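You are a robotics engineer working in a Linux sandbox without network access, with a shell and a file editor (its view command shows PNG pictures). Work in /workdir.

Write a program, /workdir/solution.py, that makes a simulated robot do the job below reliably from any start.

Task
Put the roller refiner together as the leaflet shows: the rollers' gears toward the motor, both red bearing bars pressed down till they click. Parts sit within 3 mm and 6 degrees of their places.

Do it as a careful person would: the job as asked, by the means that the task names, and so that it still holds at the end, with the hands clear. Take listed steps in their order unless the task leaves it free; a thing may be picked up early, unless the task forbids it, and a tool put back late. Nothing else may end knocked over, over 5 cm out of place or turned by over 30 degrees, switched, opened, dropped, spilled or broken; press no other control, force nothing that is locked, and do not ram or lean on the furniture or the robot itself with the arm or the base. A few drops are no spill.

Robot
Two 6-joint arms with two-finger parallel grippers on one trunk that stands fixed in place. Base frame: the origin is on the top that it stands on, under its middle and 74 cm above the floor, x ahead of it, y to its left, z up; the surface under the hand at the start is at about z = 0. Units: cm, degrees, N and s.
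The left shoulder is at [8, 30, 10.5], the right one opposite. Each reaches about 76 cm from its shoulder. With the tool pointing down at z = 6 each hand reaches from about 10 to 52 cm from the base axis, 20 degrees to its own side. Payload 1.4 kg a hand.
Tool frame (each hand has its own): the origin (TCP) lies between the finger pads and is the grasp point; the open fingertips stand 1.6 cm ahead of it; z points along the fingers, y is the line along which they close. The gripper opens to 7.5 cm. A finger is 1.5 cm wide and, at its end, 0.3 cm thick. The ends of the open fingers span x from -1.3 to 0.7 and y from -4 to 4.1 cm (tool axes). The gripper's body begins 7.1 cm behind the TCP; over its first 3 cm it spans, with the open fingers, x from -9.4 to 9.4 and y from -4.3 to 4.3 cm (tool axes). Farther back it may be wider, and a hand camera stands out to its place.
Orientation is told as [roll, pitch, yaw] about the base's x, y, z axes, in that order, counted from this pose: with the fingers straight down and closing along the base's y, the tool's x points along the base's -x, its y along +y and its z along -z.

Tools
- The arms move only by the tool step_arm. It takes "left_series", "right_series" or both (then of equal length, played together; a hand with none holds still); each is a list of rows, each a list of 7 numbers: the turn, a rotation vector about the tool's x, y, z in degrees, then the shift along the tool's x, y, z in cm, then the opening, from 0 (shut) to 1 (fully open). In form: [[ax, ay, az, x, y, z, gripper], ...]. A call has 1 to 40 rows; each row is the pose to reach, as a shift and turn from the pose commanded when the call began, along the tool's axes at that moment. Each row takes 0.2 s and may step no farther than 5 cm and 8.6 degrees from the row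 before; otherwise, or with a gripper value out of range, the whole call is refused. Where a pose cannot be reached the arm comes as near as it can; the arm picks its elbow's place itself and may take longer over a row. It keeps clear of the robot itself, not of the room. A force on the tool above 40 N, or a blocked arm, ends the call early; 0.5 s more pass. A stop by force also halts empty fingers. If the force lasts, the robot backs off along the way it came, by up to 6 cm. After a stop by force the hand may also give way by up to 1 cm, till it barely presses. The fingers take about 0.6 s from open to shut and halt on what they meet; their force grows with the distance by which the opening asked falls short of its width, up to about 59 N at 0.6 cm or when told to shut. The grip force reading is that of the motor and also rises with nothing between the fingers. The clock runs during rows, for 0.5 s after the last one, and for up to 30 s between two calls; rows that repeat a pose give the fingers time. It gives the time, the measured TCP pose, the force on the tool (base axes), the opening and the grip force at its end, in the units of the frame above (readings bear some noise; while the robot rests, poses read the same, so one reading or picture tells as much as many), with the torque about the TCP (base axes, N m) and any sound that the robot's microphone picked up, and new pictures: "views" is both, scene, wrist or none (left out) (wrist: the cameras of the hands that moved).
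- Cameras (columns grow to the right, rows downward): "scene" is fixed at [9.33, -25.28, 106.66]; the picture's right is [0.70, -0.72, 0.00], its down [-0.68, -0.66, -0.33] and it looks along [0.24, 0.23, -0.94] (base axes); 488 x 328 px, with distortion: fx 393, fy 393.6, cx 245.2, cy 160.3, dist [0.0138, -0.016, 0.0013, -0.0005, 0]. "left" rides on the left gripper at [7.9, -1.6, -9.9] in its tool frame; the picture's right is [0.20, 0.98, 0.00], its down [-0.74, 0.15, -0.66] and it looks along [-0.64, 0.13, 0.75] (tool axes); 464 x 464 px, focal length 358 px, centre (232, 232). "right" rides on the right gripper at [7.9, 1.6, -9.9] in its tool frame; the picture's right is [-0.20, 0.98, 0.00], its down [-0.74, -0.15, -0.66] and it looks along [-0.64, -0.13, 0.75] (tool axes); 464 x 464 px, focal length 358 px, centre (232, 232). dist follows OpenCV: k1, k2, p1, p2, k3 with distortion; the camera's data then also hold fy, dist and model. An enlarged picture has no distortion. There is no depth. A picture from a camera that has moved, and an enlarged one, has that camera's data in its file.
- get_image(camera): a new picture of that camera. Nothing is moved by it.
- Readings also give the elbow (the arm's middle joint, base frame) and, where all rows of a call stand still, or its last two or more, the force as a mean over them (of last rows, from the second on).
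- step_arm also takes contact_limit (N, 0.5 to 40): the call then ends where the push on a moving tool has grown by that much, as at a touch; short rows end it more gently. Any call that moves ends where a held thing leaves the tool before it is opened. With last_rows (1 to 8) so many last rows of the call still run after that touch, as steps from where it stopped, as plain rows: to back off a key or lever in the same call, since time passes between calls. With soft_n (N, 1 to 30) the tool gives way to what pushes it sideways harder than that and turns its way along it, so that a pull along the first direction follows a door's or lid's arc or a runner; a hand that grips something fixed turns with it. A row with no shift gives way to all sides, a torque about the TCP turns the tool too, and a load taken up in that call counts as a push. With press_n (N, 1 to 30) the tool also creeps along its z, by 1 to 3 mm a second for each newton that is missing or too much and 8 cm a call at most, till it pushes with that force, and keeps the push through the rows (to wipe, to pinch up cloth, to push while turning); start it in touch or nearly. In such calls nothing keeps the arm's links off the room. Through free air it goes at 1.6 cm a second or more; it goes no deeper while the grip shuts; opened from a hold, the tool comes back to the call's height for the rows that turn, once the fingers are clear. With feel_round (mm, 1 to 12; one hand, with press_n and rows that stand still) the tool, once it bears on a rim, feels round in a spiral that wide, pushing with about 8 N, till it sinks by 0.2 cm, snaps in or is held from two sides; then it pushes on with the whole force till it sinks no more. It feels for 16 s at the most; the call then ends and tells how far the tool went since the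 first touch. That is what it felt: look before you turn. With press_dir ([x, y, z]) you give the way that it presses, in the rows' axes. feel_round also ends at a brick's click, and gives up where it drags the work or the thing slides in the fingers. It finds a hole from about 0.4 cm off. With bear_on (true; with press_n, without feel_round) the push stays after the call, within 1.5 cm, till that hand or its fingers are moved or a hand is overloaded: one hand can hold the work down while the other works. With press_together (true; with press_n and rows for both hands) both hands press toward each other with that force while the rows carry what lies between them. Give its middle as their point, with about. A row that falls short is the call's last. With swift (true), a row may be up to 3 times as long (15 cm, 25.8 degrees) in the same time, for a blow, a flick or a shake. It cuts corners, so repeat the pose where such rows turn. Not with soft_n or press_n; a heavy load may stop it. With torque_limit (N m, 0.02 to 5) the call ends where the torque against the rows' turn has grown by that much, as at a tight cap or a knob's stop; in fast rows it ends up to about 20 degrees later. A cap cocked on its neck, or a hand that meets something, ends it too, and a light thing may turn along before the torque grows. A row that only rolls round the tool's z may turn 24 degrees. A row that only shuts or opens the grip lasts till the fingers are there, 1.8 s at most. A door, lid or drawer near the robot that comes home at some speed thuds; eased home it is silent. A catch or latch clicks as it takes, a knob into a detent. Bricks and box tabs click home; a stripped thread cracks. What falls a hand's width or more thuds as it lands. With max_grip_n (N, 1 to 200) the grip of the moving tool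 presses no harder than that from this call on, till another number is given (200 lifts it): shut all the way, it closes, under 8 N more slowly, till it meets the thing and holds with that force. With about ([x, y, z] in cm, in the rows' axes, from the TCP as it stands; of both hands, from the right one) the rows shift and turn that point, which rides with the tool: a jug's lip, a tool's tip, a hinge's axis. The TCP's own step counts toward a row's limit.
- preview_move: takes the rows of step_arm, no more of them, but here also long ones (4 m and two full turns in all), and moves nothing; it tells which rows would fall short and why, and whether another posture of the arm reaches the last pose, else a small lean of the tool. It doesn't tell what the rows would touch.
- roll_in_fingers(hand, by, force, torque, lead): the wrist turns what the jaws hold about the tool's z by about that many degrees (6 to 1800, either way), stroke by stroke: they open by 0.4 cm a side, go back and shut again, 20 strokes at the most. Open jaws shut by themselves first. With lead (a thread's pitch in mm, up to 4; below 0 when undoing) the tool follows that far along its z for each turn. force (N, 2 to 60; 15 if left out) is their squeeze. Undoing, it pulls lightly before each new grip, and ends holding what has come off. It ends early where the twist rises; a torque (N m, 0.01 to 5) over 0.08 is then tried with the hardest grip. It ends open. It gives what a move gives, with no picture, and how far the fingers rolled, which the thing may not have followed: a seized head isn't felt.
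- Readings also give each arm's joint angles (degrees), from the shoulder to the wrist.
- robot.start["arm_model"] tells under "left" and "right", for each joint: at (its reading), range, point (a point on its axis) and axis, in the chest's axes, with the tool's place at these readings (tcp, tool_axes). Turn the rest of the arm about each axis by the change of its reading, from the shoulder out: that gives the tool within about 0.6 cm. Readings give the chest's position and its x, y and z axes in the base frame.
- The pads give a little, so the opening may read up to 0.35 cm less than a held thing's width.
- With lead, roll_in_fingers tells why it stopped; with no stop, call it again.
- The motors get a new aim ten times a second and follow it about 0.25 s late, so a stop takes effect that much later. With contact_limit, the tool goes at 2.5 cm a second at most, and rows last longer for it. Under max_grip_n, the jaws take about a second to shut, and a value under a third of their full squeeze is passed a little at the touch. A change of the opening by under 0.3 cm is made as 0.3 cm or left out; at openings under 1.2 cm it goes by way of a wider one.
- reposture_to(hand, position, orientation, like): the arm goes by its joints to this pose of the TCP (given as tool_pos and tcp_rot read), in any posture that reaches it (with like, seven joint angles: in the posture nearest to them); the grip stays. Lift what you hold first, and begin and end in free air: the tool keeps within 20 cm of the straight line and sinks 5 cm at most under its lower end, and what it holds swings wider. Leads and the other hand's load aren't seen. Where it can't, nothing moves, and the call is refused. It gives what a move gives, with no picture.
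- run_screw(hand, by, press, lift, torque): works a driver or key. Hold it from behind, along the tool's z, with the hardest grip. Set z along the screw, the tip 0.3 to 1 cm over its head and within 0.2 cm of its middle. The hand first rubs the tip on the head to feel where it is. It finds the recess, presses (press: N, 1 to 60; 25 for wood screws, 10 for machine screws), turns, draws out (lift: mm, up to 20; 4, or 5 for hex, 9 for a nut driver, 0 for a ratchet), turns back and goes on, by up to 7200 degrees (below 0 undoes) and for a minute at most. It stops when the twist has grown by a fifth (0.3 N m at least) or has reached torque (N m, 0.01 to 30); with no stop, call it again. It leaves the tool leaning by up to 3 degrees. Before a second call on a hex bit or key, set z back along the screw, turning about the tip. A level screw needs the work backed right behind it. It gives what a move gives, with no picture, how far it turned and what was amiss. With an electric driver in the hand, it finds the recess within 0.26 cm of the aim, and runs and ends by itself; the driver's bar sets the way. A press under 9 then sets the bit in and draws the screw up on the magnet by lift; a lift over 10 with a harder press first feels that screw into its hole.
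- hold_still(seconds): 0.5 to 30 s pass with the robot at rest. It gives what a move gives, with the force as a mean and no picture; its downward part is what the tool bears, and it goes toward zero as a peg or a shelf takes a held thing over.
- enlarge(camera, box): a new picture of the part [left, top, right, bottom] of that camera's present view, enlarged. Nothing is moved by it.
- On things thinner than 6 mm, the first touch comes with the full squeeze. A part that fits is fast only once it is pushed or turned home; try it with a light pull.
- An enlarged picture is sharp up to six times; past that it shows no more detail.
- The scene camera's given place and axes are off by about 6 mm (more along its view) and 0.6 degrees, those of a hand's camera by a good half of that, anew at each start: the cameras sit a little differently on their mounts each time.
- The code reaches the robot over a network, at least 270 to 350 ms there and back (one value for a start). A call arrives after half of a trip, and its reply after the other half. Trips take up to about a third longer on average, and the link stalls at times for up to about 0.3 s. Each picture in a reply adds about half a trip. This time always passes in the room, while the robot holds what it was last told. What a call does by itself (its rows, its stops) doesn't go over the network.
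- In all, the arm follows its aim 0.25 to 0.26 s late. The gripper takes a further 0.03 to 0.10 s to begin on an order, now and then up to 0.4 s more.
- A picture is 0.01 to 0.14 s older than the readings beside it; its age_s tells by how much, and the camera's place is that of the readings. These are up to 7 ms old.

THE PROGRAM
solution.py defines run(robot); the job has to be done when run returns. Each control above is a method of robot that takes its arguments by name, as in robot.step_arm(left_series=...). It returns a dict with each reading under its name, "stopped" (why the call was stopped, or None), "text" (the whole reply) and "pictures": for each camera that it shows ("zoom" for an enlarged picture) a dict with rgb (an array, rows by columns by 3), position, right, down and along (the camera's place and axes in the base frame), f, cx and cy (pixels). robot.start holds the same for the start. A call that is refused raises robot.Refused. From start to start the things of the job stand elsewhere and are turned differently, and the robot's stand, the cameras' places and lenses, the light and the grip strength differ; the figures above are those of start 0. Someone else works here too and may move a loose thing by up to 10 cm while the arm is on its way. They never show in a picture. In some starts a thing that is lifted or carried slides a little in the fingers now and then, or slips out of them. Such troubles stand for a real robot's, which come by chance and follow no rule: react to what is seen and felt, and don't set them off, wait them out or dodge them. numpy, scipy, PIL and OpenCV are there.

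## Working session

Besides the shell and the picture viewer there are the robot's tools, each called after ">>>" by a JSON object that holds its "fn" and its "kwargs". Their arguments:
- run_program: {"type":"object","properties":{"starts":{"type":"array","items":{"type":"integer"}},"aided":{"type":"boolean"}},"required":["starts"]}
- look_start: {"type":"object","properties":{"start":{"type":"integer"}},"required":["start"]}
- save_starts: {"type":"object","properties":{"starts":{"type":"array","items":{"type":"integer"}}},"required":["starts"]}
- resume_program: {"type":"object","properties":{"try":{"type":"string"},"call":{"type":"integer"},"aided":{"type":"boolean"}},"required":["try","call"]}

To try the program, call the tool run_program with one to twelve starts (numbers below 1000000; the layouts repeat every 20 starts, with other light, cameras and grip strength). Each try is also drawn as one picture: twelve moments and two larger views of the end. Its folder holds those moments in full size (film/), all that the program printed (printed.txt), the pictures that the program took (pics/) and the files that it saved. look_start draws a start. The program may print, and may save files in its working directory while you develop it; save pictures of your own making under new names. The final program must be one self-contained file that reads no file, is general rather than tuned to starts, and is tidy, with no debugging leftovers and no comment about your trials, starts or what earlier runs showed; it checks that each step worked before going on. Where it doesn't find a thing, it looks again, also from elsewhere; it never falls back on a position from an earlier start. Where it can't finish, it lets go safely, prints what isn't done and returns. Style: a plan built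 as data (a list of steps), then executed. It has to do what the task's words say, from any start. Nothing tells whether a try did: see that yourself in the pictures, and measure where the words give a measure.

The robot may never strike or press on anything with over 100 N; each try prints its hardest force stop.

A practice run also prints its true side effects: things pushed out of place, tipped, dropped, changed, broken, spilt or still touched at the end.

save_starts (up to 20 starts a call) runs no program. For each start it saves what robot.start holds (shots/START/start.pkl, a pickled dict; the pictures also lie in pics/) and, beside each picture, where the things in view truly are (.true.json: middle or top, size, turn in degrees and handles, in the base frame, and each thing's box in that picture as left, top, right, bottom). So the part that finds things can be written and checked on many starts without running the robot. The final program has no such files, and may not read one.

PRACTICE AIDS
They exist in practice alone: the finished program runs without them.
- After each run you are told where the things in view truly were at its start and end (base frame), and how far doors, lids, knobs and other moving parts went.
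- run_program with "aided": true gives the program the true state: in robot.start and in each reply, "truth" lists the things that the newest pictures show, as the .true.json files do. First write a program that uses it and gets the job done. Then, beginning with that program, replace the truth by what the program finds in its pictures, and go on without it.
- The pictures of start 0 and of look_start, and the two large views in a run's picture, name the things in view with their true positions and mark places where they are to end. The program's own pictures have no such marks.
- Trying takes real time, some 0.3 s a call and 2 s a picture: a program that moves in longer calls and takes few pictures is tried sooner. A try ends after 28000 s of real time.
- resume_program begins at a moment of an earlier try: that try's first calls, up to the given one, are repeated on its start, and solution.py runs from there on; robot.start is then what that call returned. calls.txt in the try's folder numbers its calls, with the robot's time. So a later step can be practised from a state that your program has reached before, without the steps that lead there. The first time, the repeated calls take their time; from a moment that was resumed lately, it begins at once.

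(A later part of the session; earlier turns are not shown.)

View /workdir/tmp/m0.png

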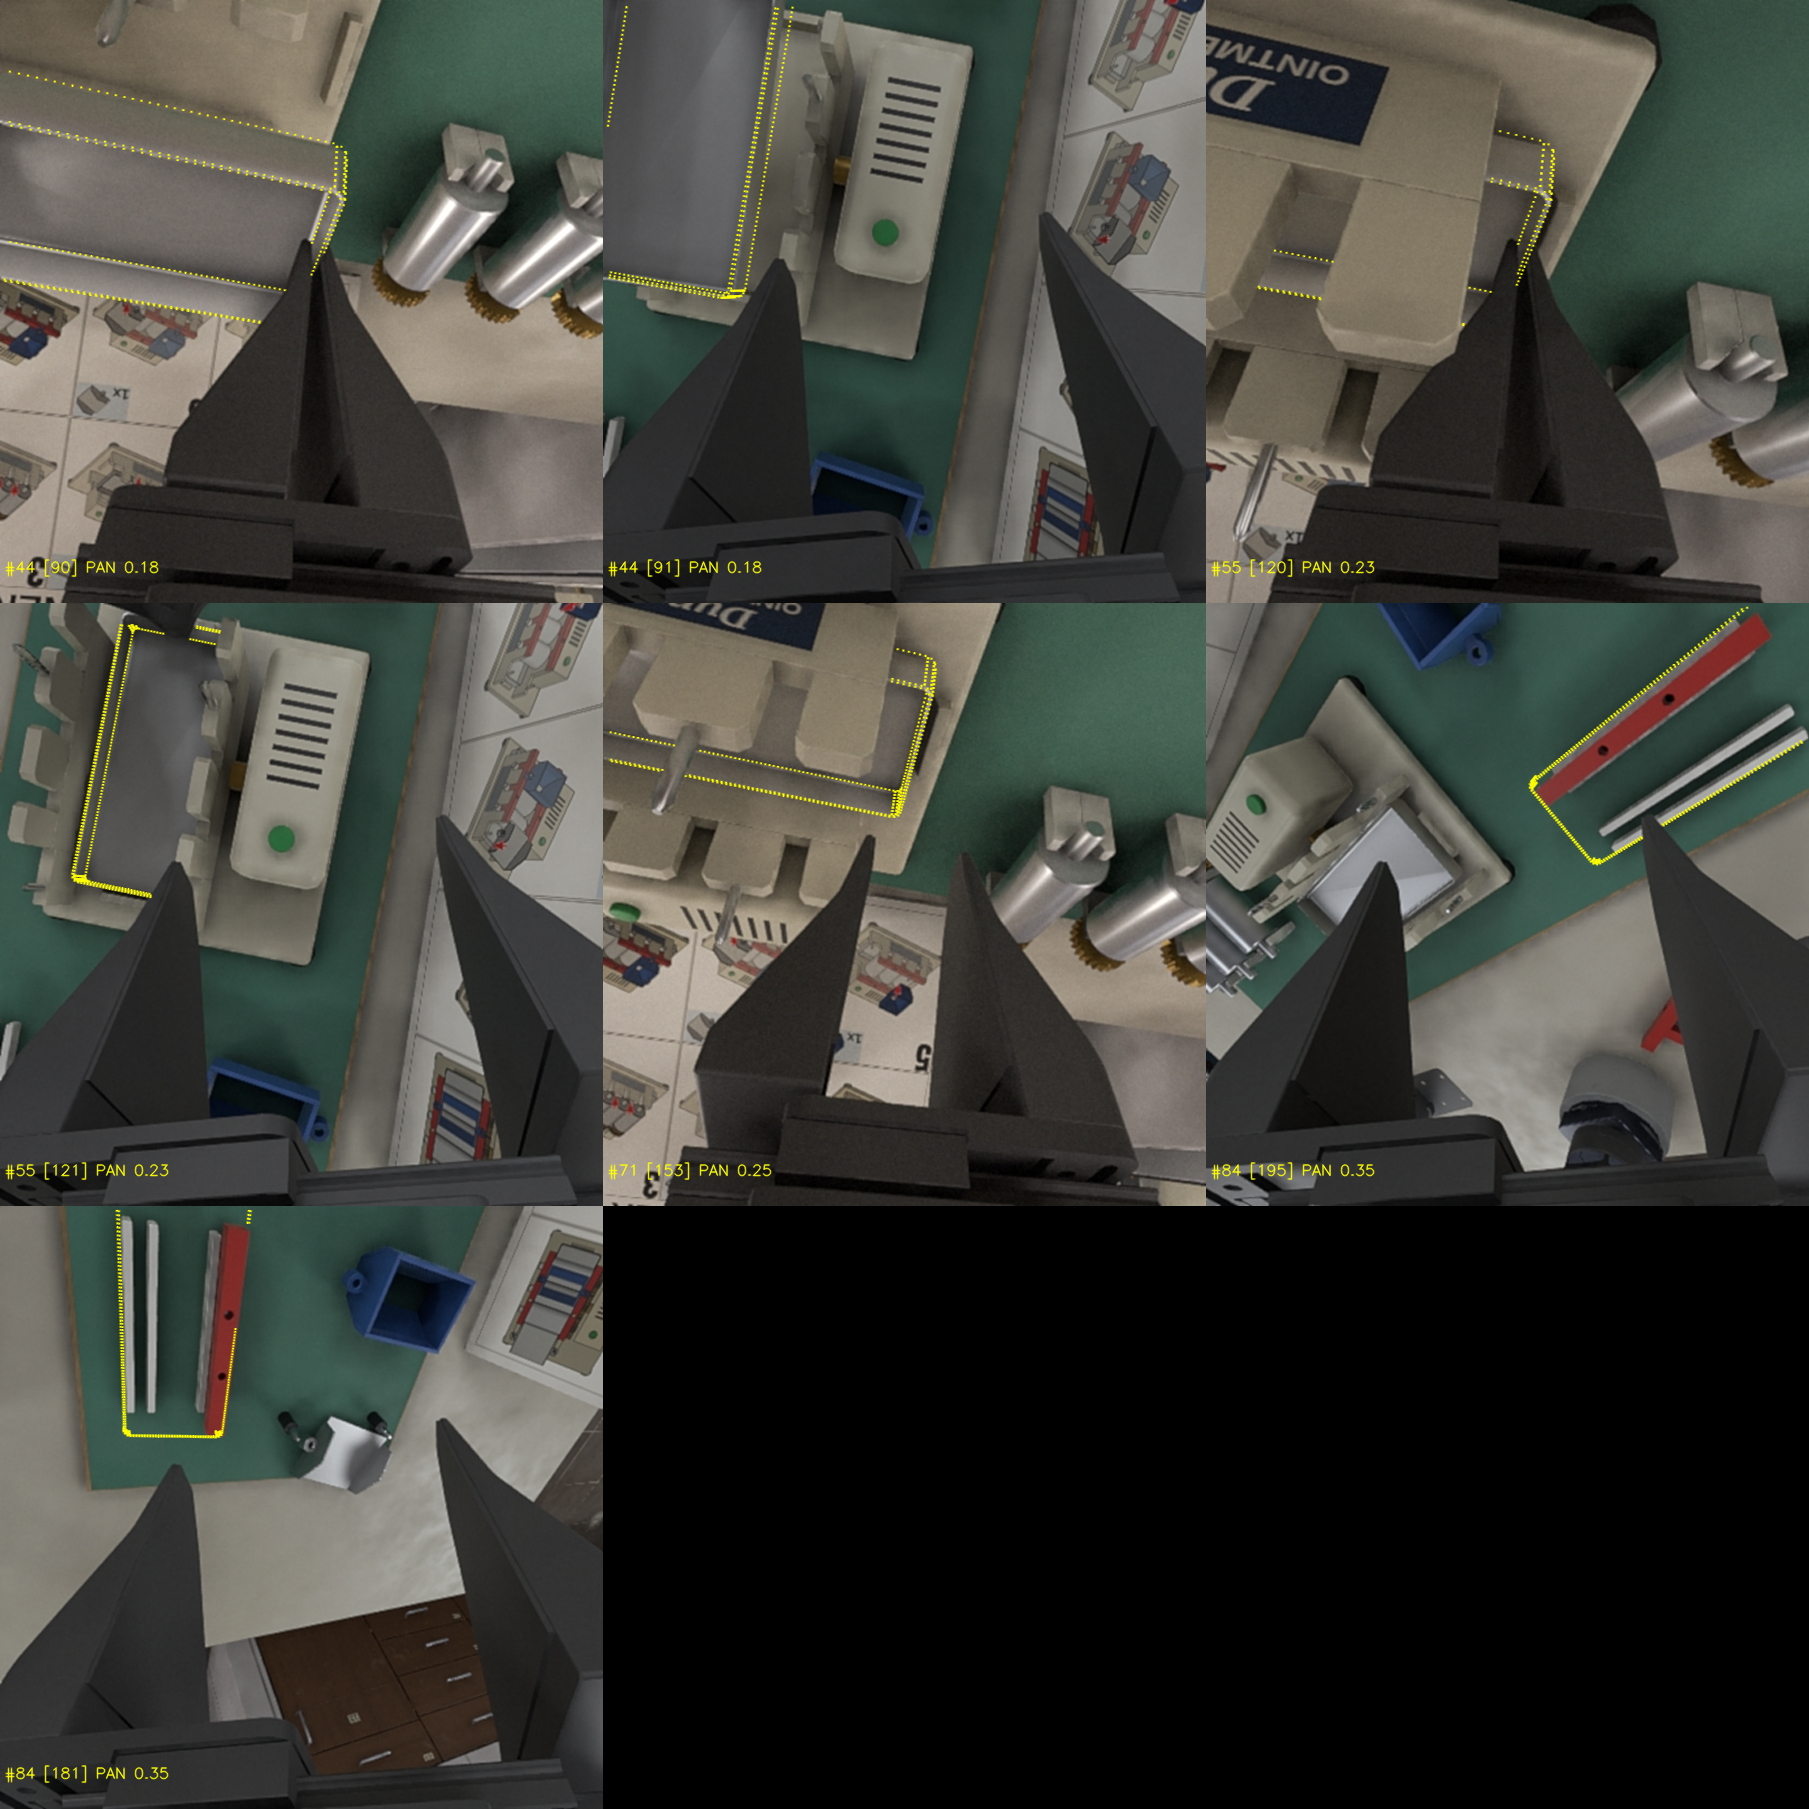

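```bash
cd /workdir; wc -l dev/src/*; ls runs | tail -15; free -m
```

```text
  220 dev/src/10_geometry.py
  136 dev/src/20_models.py
  225 dev/src/30_arm.py
  277 dev/src/40_vision.py
   78 dev/src/50_calibration.py
  132 dev/src/55_parts.py
  234 dev/src/60_cell.py
  148 dev/src/65_survey.py
  181 dev/src/70_planner.py
  274 dev/src/80_skills.py
   51 dev/src/90_plan.py
 1956 total
021_start0
021_start2
021_start3
022_start120
022_start121
022_start124
022_start125
022_start128
022_start131
022_start132
022_start133
022_start134
022_start135
022_start137
022_start138
               total        used        free      shared  buff/cache   available
Mem:            3984         363        3146          13         705        3621
Swap:              0           0           0
```

```bash
cd /workdir; cat dev/src/10_*.py dev/src/20_*.py
```

```text
"""Puts the roller refiner together with two arms and their hand cameras.

Every part has a model of convex solids. Parts are found by fitting the models'
edges to the pictures, and each grasp and each insertion is steered by what the
hand's own camera sees. Lengths are in cm and angles in degrees; a pose is a
4 x 4 matrix.
"""
import collections
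import contextlib
import copy
import functools
import itertools
from dataclasses import dataclass

import cv2
import numpy as np
from scipy.optimize import least_squares
from scipy.sparse.csgraph import dijkstra
from scipy.spatial import ConvexHull
from scipy.spatial.distance import cdist
from scipy.spatial.transform import Rotation

X, Y, Z = 0, 1, 2
norm = np.linalg.norm


class Setback(Exception):
    """Something didn't go as planned; the step may be tried again."""


class NoWay(Setback):
    """An arm finds no free way to a posture."""


# ---------------------------------------------------------------- geometry

def unit(v):
    return v / (norm(v, axis=-1, keepdims=True) + 1e-12)


def pose(R=np.eye(3), p=(0, 0, 0)):
    R, p = np.asarray(R), np.asarray(p)
    T = np.zeros(np.broadcast_shapes(R.shape[:-2], p.shape[:-1]) + (4, 4))
    T[..., :3, :3], T[..., :3, 3], T[..., 3, 3] = R, p, 1
    return T


def shift(x=0.0, y=0.0, z=0.0):
    return pose(p=np.stack(np.broadcast_arrays(x, y, z), axis=-1))


def spin(axis, degrees):
    angle = np.radians(degrees)
    T = np.zeros(np.shape(angle) + (4, 4))
    i, j = (axis + 1) % 3, (axis + 2) % 3
    T[..., axis, axis] = T[..., 3, 3] = 1
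    T[..., i, i] = T[..., j, j] = np.cos(angle)
    T[..., j, i], T[..., i, j] = np.sin(angle), -np.sin(angle)
    return T


def inv(T):
    R = np.swapaxes(T[..., :3, :3], -1, -2)
    return pose(R, -(R @ T[..., :3, 3:])[..., 0])


def carry(T, points):
    """Points (n x 3) of a frame, as seen from outside it."""
    return np.asarray(points) @ np.swapaxes(T[..., :3, :3], -1, -2) + T[..., None, :3, 3]


def turn(vector):
    return Rotation.from_rotvec(vector, degrees=True).as_matrix()


def turn_of(T):
    return Rotation.from_matrix(T[..., :3, :3]).as_rotvec(degrees=True)


def nudge(T, step, centre):
    """T, turned by step[:3] about a centre and shifted by step[3:]."""
    R = turn(step[:3])
    return pose(R, centre - R @ centre + step[3:]) @ T


def apart(A, B, point=(0, 0, 0)):
    """Distance (at a point of the frame) and angle between two poses."""
    distance = norm(carry(A, [point]) - carry(B, [point]), axis=-1)[..., 0]
    return distance, norm(turn_of(inv(A) @ B), axis=-1)


def between(A, B, fractions):
    fractions = np.asarray(fractions, float)[:, None]
    return pose(A[:3, :3] @ turn(fractions * turn_of(inv(A) @ B)),
                A[:3, 3] + fractions * (B[:3, 3] - A[:3, 3]))


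def box(x, y, z):
    return np.array(list(itertools.product(x, y, z)), float)


def prism(axis, span, outline):
    return np.array([np.insert(np.array(p, float), axis, s) for s in span for p in outline])


def circle(centre, radius, sides):
    angle = (np.arange(sides) + 0.5) * 2 * np.pi / sides
    radius *= (1 + 1 / np.cos(np.pi / sides)) / 2
    return centre + radius * np.c_[np.cos(angle), np.sin(angle)]


def lathe(axis, centre, profile, sides):
    return np.vstack([prism(axis, [s], circle(centre, r, sides)) for s, r in profile])


def rounded(x, y, radius, steps=4, inset=0.0):
    """Outline of a rectangle with round corners."""
    gap, outline = inset + radius, []
    for k, (i, j) in enumerate([(1, 1), (0, 1), (0, 0), (1, 0)]):
        angle = (k + np.linspace(0, 1, steps)) * np.pi / 2
        centre = (x[i] + gap * (1 - 2 * i), y[j] + gap * (1 - 2 * j))
        outline += list(centre + radius * np.c_[np.cos(angle), np.sin(angle)])
    return outline


class Shape:
    """A union of convex solids, with sample points along the edges that can show.

    solids: (corners, paint); marks: (outline, normal, paint), drawn on a face.
    """

    def __init__(self, solids, marks=(), gap=0.2):
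        self.solids = [corners for corners, _ in solids]
        planes, edges = [], []
        for corners, paint in solids:
            hull = ConvexHull(corners)
            eq = hull.equations
            face = np.argmax(np.abs(eq[:, None] - eq[None]).sum(2) < 1e-4, axis=1)
            planes.append(eq[np.unique(face)])
            for f, neighbours in enumerate(hull.neighbors):
                for k, g in enumerate(neighbours):
                    if f < g and face[f] != face[g]:
                        a, b = corners[np.delete(hull.simplices[f], k)]
                        edges.append((a, b, eq[f, :3], eq[g, :3], paint, False))
        for outline, normal, paint in marks:
            edges += [(a, b, normal, normal, paint, True)
                      for a, b in zip(outline, np.roll(outline, 1, axis=0))]
        self.planes = np.vstack(planes).astype(np.float32)
        self.first = np.cumsum([0] + [len(p) for p in planes[:-1]])
        self.corners = np.vstack(self.solids)
        self.middle = (self.corners.min(0) + self.corners.max(0)) / 2
        self.half = np.ptp(self.corners, axis=0) / 2
        self.radius = norm(self.corners - self.middle, axis=1).max()
        self._sample(*map(np.array, zip(*edges)), gap)

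    def _sample(self, a, b, n1, n2, paint, mark, gap):
        length = norm(b - a, axis=1)
        count = np.maximum(np.round(length / gap), 1).astype(int)
        edge = np.repeat(np.arange(len(a)), count)
        t = (np.arange(len(edge)) - (np.cumsum(count) - count)[edge] + 0.5) / count[edge]
        a, b, n1, n2, paint, mark = (v[edge] for v in (a, b, n1, n2, paint, mark))
        points, along = a + (b - a) * t[:, None], unit(b - a)
        # An edge that is flush with another solid, or buried in it, doesn't show.
        side, flat = np.cross(along, n1), (n1 * n2).sum(1) > 0.8
        buried = sum(self.distance(points + 0.03 * (np.cos(w) * n1 + np.sin(w) * side)) < 0
                     for w in (np.arange(12) + 0.5) * np.pi / 6)
        bare = (self.distance(points + 0.02 * n1) > 0) & (self.distance(points + 0.02 * n2) > 0)
        keep = mark | np.where(buried == 6, bare & flat, buried < 11)
        self.points, self.along, self.n1, self.n2 = points[keep], along[keep], n1[keep], n2[keep]
        self.paint, self.sharp, self.hollow = paint[keep], (mark | ~flat)[keep], (buried > 6)[keep]
        self.length = (length / count)[edge][keep]

    def spaced(self, gap):
        """Edge points, thinned out to about one in each cube of that size."""
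        return self.points[np.unique(np.round(self.points / gap), axis=0, return_index=True)[1]]

    def distance(self, points, within=np.inf):
        """How far points lie outside at least (below 0: inside); rough beyond `within`."""
        result = (np.abs(points - self.middle) - self.half).max(-1)
        near = result < within
        if near.any():
            d = points[near].astype(np.float32) @ self.planes[:, :3].T + self.planes[:, 3]
            result[near] = np.maximum.reduceat(d, self.first, axis=1).min(1)
        return result

    def hides(self, eye, points, grow=-0.004):
        """Which points the shape, grown by a margin, hides from an eye."""
        length, ray, centre = norm(points - eye, axis=1), unit(points - eye), self.middle - eye
        near = centre @ centre - (ray @ centre) ** 2 < (self.radius + grow) ** 2
        hidden = np.zeros(len(points), bool)
        if near.any():
            rate = ray[near].astype(np.float32) @ self.planes[:, :3].T
            rate[rate == 0] = 1e-9
            t = (grow - self.planes[:, :3] @ eye - self.planes[:, 3]).astype(np.float32) / rate
            enter = np.maximum.reduceat(np.where(rate < 0, t, 0), self.first, axis=1)
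            leave = np.minimum.reduceat(np.where(rate > 0, t, 1e9), self.first, axis=1)
            hidden[near] = ((enter < leave) & (enter < length[near, None] - 0.06)).any(1)
        return hidden

    def edges_seen(self, eye, most):
        """The edge points that show from an eye, which are on a rim, and the length for each."""
        front1 = ((eye - self.points) * self.n1).sum(1) > 0
        front2 = ((eye - self.points) * self.n2).sum(1) > 0
        rim = (front1 != front2) & ~self.hollow
        k = np.flatnonzero(rim | (self.hollow & (front1 | front2)) | (self.sharp & front1 & front2))
        stride = 1 + len(k) // most
        k = k[::stride][~self.hides(eye, self.points[k[::stride]])]
        return k, rim[k], stride * self.length[k]


def clearance(first, second, within=1.0):
    """The least gap between two lists of (shape, pose), up to `within`."""
    gap = within
    for (a, A), (b, B) in itertools.product(first, second):
        T = inv(B) @ A
        if b.distance(carry(T, [a.middle]), 0)[0] < a.radius + within:
            gap = min(gap, b.distance(carry(T, a.points), gap).min(),
                      a.distance(carry(inv(T), b.points), gap).min())
    return gap


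# ------------------------------------------------------------------ models

WALL_X, WALL_TOP, SLOT_PITCH, PIN_TOP = 4.4, 8.0, 4.1, 10.6
BOARD_TOP, LEAFLET_LEAN = 0.9, 27


def refiner_shape():
    """Origin under the middle roller on the board's top, x toward the motor."""
    px, py = (-5.96, 12.2), (-11.28, 10.04)
    solids = [(np.vstack([prism(Z, (0.68, 1.15), rounded(px, py, 0.35)),
                          prism(Z, (0.53, 1.3), rounded(px, py, 0.2, inset=0.15))]), "cream")]
    solids += [(lathe(Z, foot, [(0, 0.95), (0.53, 0.95)], 12), "black")
               for foot in itertools.product((-5.17, 11.41), (-10.49, 9.25))]
    for x in (-WALL_X, WALL_X):
        span = (x - 0.39, x + 0.39)
        solids += [(box(span, (-6.8, 6.8), (1.3, 5.05)), "cream"),
                   (box(span, (-10.2, -6.8), (1.3, 4.58)), "cream")]
        for a, b in ((-6.8, -4.71), (-3.49, -0.61), (0.61, 3.49), (4.71, 6.8)):
            solids.append((prism(X, span, [(a, 5.05), (b, 5.05), (b, 7.7), (b - 0.29, WALL_TOP),
                                           (a + 0.29, WALL_TOP), (a, 7.7)]), "cream"))
        for y, foot, top in ((SLOT_PITCH / 2, WALL_TOP, PIN_TOP), (-9.2, 4.58, 6.4)):
            solids.append((lathe(Z, (x, y), [(foot, 0.245), (top - 0.3, 0.245), (top, 0.1)], 12),
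                           "steel"))
    solids += [(box((-2, 2), (y - 0.24, y + 0.24), (1.3, 2)), "cream") for y in (-9.2, 9.2)]
    motor = [prism(Z, (2.28 - 0.9 * np.sin(a), 6.93 + 0.9 * np.sin(a)),
                   rounded((6.6, 11.81), (-6.23, 6.23), 0.9 * np.cos(a) + 0.01,
                           inset=0.9 * (1 - np.cos(a)))) for a in np.radians([0, 30, 60, 90])]
    solids += [(np.vstack(motor), "cream"),
               (lathe(Z, (9.2, -4), [(7.83, 0.67), (8.25, 0.67)], 20), "green"),
               (lathe(X, (0, 2.56), [(5, 0.84), (6.6, 0.84)], 20), "brass")]
    marks = [(prism(Z, [7.84], [(7.8, y - 0.15), (10.6, y - 0.15), (10.6, y + 0.15),
                                (7.8, y + 0.15)]), (0, 0, 1), "black")
             for y in -0.95 + 0.8 * np.arange(7)]
    marks.append((prism(X, [-4.81], [(-4.49, 1.92), (4.49, 1.92), (4.49, 4.45), (-4.49, 4.45)]),
                  (-1, 0, 0), "navy"))
    return Shape(solids, marks)


def board_shape():
    """The kit's board with its stands, rails and posts, in the refiner's frame."""
    solids = [(box((-11.7, 16.3), (-39, 37), (-BOARD_TOP, 0)), "green")]
    for x, y, side in itertools.product((2.95, 11.75), (17.5, 24.5, 31.5), (-1, 1)):
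        solids.append((prism(X, (x - 0.4, x + 0.4), [(y, 0), (y + 1.4 * side, 0), (y, 2.3),
                             (y + 1.4 * side, 3.5), (y + side, 3.5)]), "grey"))
    solids += [(box((x + 0.42 * side, x + 0.9 * side), (-31.2, -20.2), (0, 1)), "grey")
               for x in (-2.7, -7.7) for side in (-1, 1)]
    solids += [(lathe(Z, (x, -32.5), [(0, 0.5), (1.85, 0.5), (2.9, 0.2)], 8), "black")
               for x in (3.9, 12.7)]
    return Shape(solids, gap=0.4)


def pan_shape():
    outer = rounded((-8.5, 8.5), (-3.67, 3.67), 0.36, 3)
    inner = rounded((-8.5, 8.5), (-3.67, 3.67), 0.26, 3, inset=0.1)
    walls = [(prism(Z, (0, 1.6), [outer[k - 1], outer[k], inner[k], inner[k - 1]]), "steel")
             for k in range(len(outer))]
    return Shape([(prism(Z, (0, 0.06), inner), "steel")] + walls)


def roller_shape():
    """Along x, with the gear toward +x."""
    return Shape([(lathe(X, (0, 0), [(-3.8, 1.9), (-3.7, 2), (3.7, 2), (3.8, 1.9)], 40), "steel"),
                  (lathe(X, (0, 0), [(-5.73, 0.55), (5.07, 0.55)], 20), "steel"),
                  (lathe(X, (0, 0), [(5.07, 2.07), (5.86, 2.07)], 40), "brass")])


def bar_shape():
    """Along x, with the origin on the underside and the tongues toward -z."""
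    solids = [(box((-6.8, 6.8), (-0.6, 0.6), (0, 1.1)), "red")]
    solids += [(np.vstack([box((x - 0.55, x + 0.55), (-0.38, 0.38), (0, -1.55)),
                           box((x - 0.4, x + 0.4), (-0.38, 0.38), (-1.8,))]), "red")
               for x in (-SLOT_PITCH, 0, SLOT_PITCH)]
    marks = [(prism(Z, [z], circle((x, 0), 0.35, 12)), (0, 0, up), "red")
             for x in (-SLOT_PITCH / 2, SLOT_PITCH / 2) for z, up in ((0, -1), (1.1, 1))]
    return Shape(solids, marks, gap=0.12)


def ears(low, high, paint):
    """The two bored ears of the hopper or the chute: solids and marks."""
    places = [(0, -WALL_X), (0, WALL_X)]
    return ([(lathe(Z, p, [(low, 0.65), (high, 0.65)], 20), paint) for p in places],
            [(prism(Z, [z], circle(p, 0.3, 12)), (0, 0, up), paint)
             for p in places for z, up in ((low, -1), (high, 1))])


def hopper_shape():
    solids, marks = ears(1.35, 2.28, "blue")
    end = [(-2.7, 4.2), (2.7, 4.2), (2.7, 2.62), (1.41, 0.05), (-1.41, 0.05), (-2.7, 2.62)]
    for s in (-1, 1):
        slope = [(2.7 * s, 2.62), (2.4 * s, 2.62), (1.11 * s, 0.05), (1.41 * s, 0.05)]
        solids += [(corners, "blue") for corners in (
            prism(Y, (3.5 * s, 3.2 * s), end), prism(Y, (-3.5, 3.5), slope),
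            box((2.7 * s, 2.4 * s), (-3.5, 3.5), (2.62, 4.2)),
            box((-0.39, 0.39), (3.5 * s, 4.05 * s), (1.44, 2.28)))]
    return Shape(solids, marks, gap=0.15)


def chute_shape():
    """Origin between the ears' undersides; it slopes down toward +x."""
    solids, marks = ears(0, 1.2, "steel")
    side = [(-2.18, 0.85), (-2.18, 2.71), (0.99, 2.72), (3.39, 0.44), (3.39, -1.34)]
    solids.append((prism(Y, (-3.55, 3.55), [(-2.9, 1.37), (3.39, -1.13), (3.39, -1.34),
                                            (-2.84, 1.2)]), "steel"))
    solids += [(prism(Y, (3.55 * s, 3.75 * s), side), "steel") for s in (-1, 1)]
    return Shape(solids, marks, gap=0.15)


def finger_shape(side):
    """The finger on that side of the tool's y, with its pad at y = 0."""
    sections = [box((back, front), (side * inner, side * outer), (z,))
                for z, front, back, inner, outer in (
                    (TIP, 0.57, -0.59, 0, 0.27), (-1.16, 0.58, -2.91, 0.06, 0.74),
                    (-3.62, 0.62, -5.22, 0.24, 1.75), (-4.95, 0.56, -7.62, 0.41, 2.36),
                    (-5.25, 0.56, -9.26, 0.41, 2.36), (-6.24, 0.38, -9.26, 0.47, 2.51))]
    return Shape([(np.vstack(pair), "black") for pair in zip(sections, sections[1:])])


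def palm_shape():
    """The gripper behind its fingers, with the camera of either hand."""
    return Shape([(box((-9.4, 0.5), (-4.5, 4.5), (-6.2, -8.5)), "black"),
                  (lathe(Z, (-4.4, 0), [(-8.5, 2.9), (-18, 2.9)], 12), "black"),
                  (box((-9.8, -7), (-1.5, 1.5), (-8.5, -11)), "black")], gap=0.5)


TIP, PAD, FULL_OPENING = 1.55, 0.5, 7.5
FINGERS = {side: finger_shape(side) for side in (-1, 1)}
PALM = palm_shape()
CAMERA = Shape([(box((6.6, 10.2), (-3.2, 3.2), (-8.9, -12.4)), "black"),
                (box((-2, 7), (-1.8, 1.8), (-10, -12.4)), "black")], gap=0.5)


def hand(tool, opening):
    """The (shape, pose) list of a hand; the fingers come first."""
    return ([(FINGERS[side], tool @ shift(y=side * opening / 2)) for side in (-1, 1)]
            + [(PALM, tool), (CAMERA, tool)])
```

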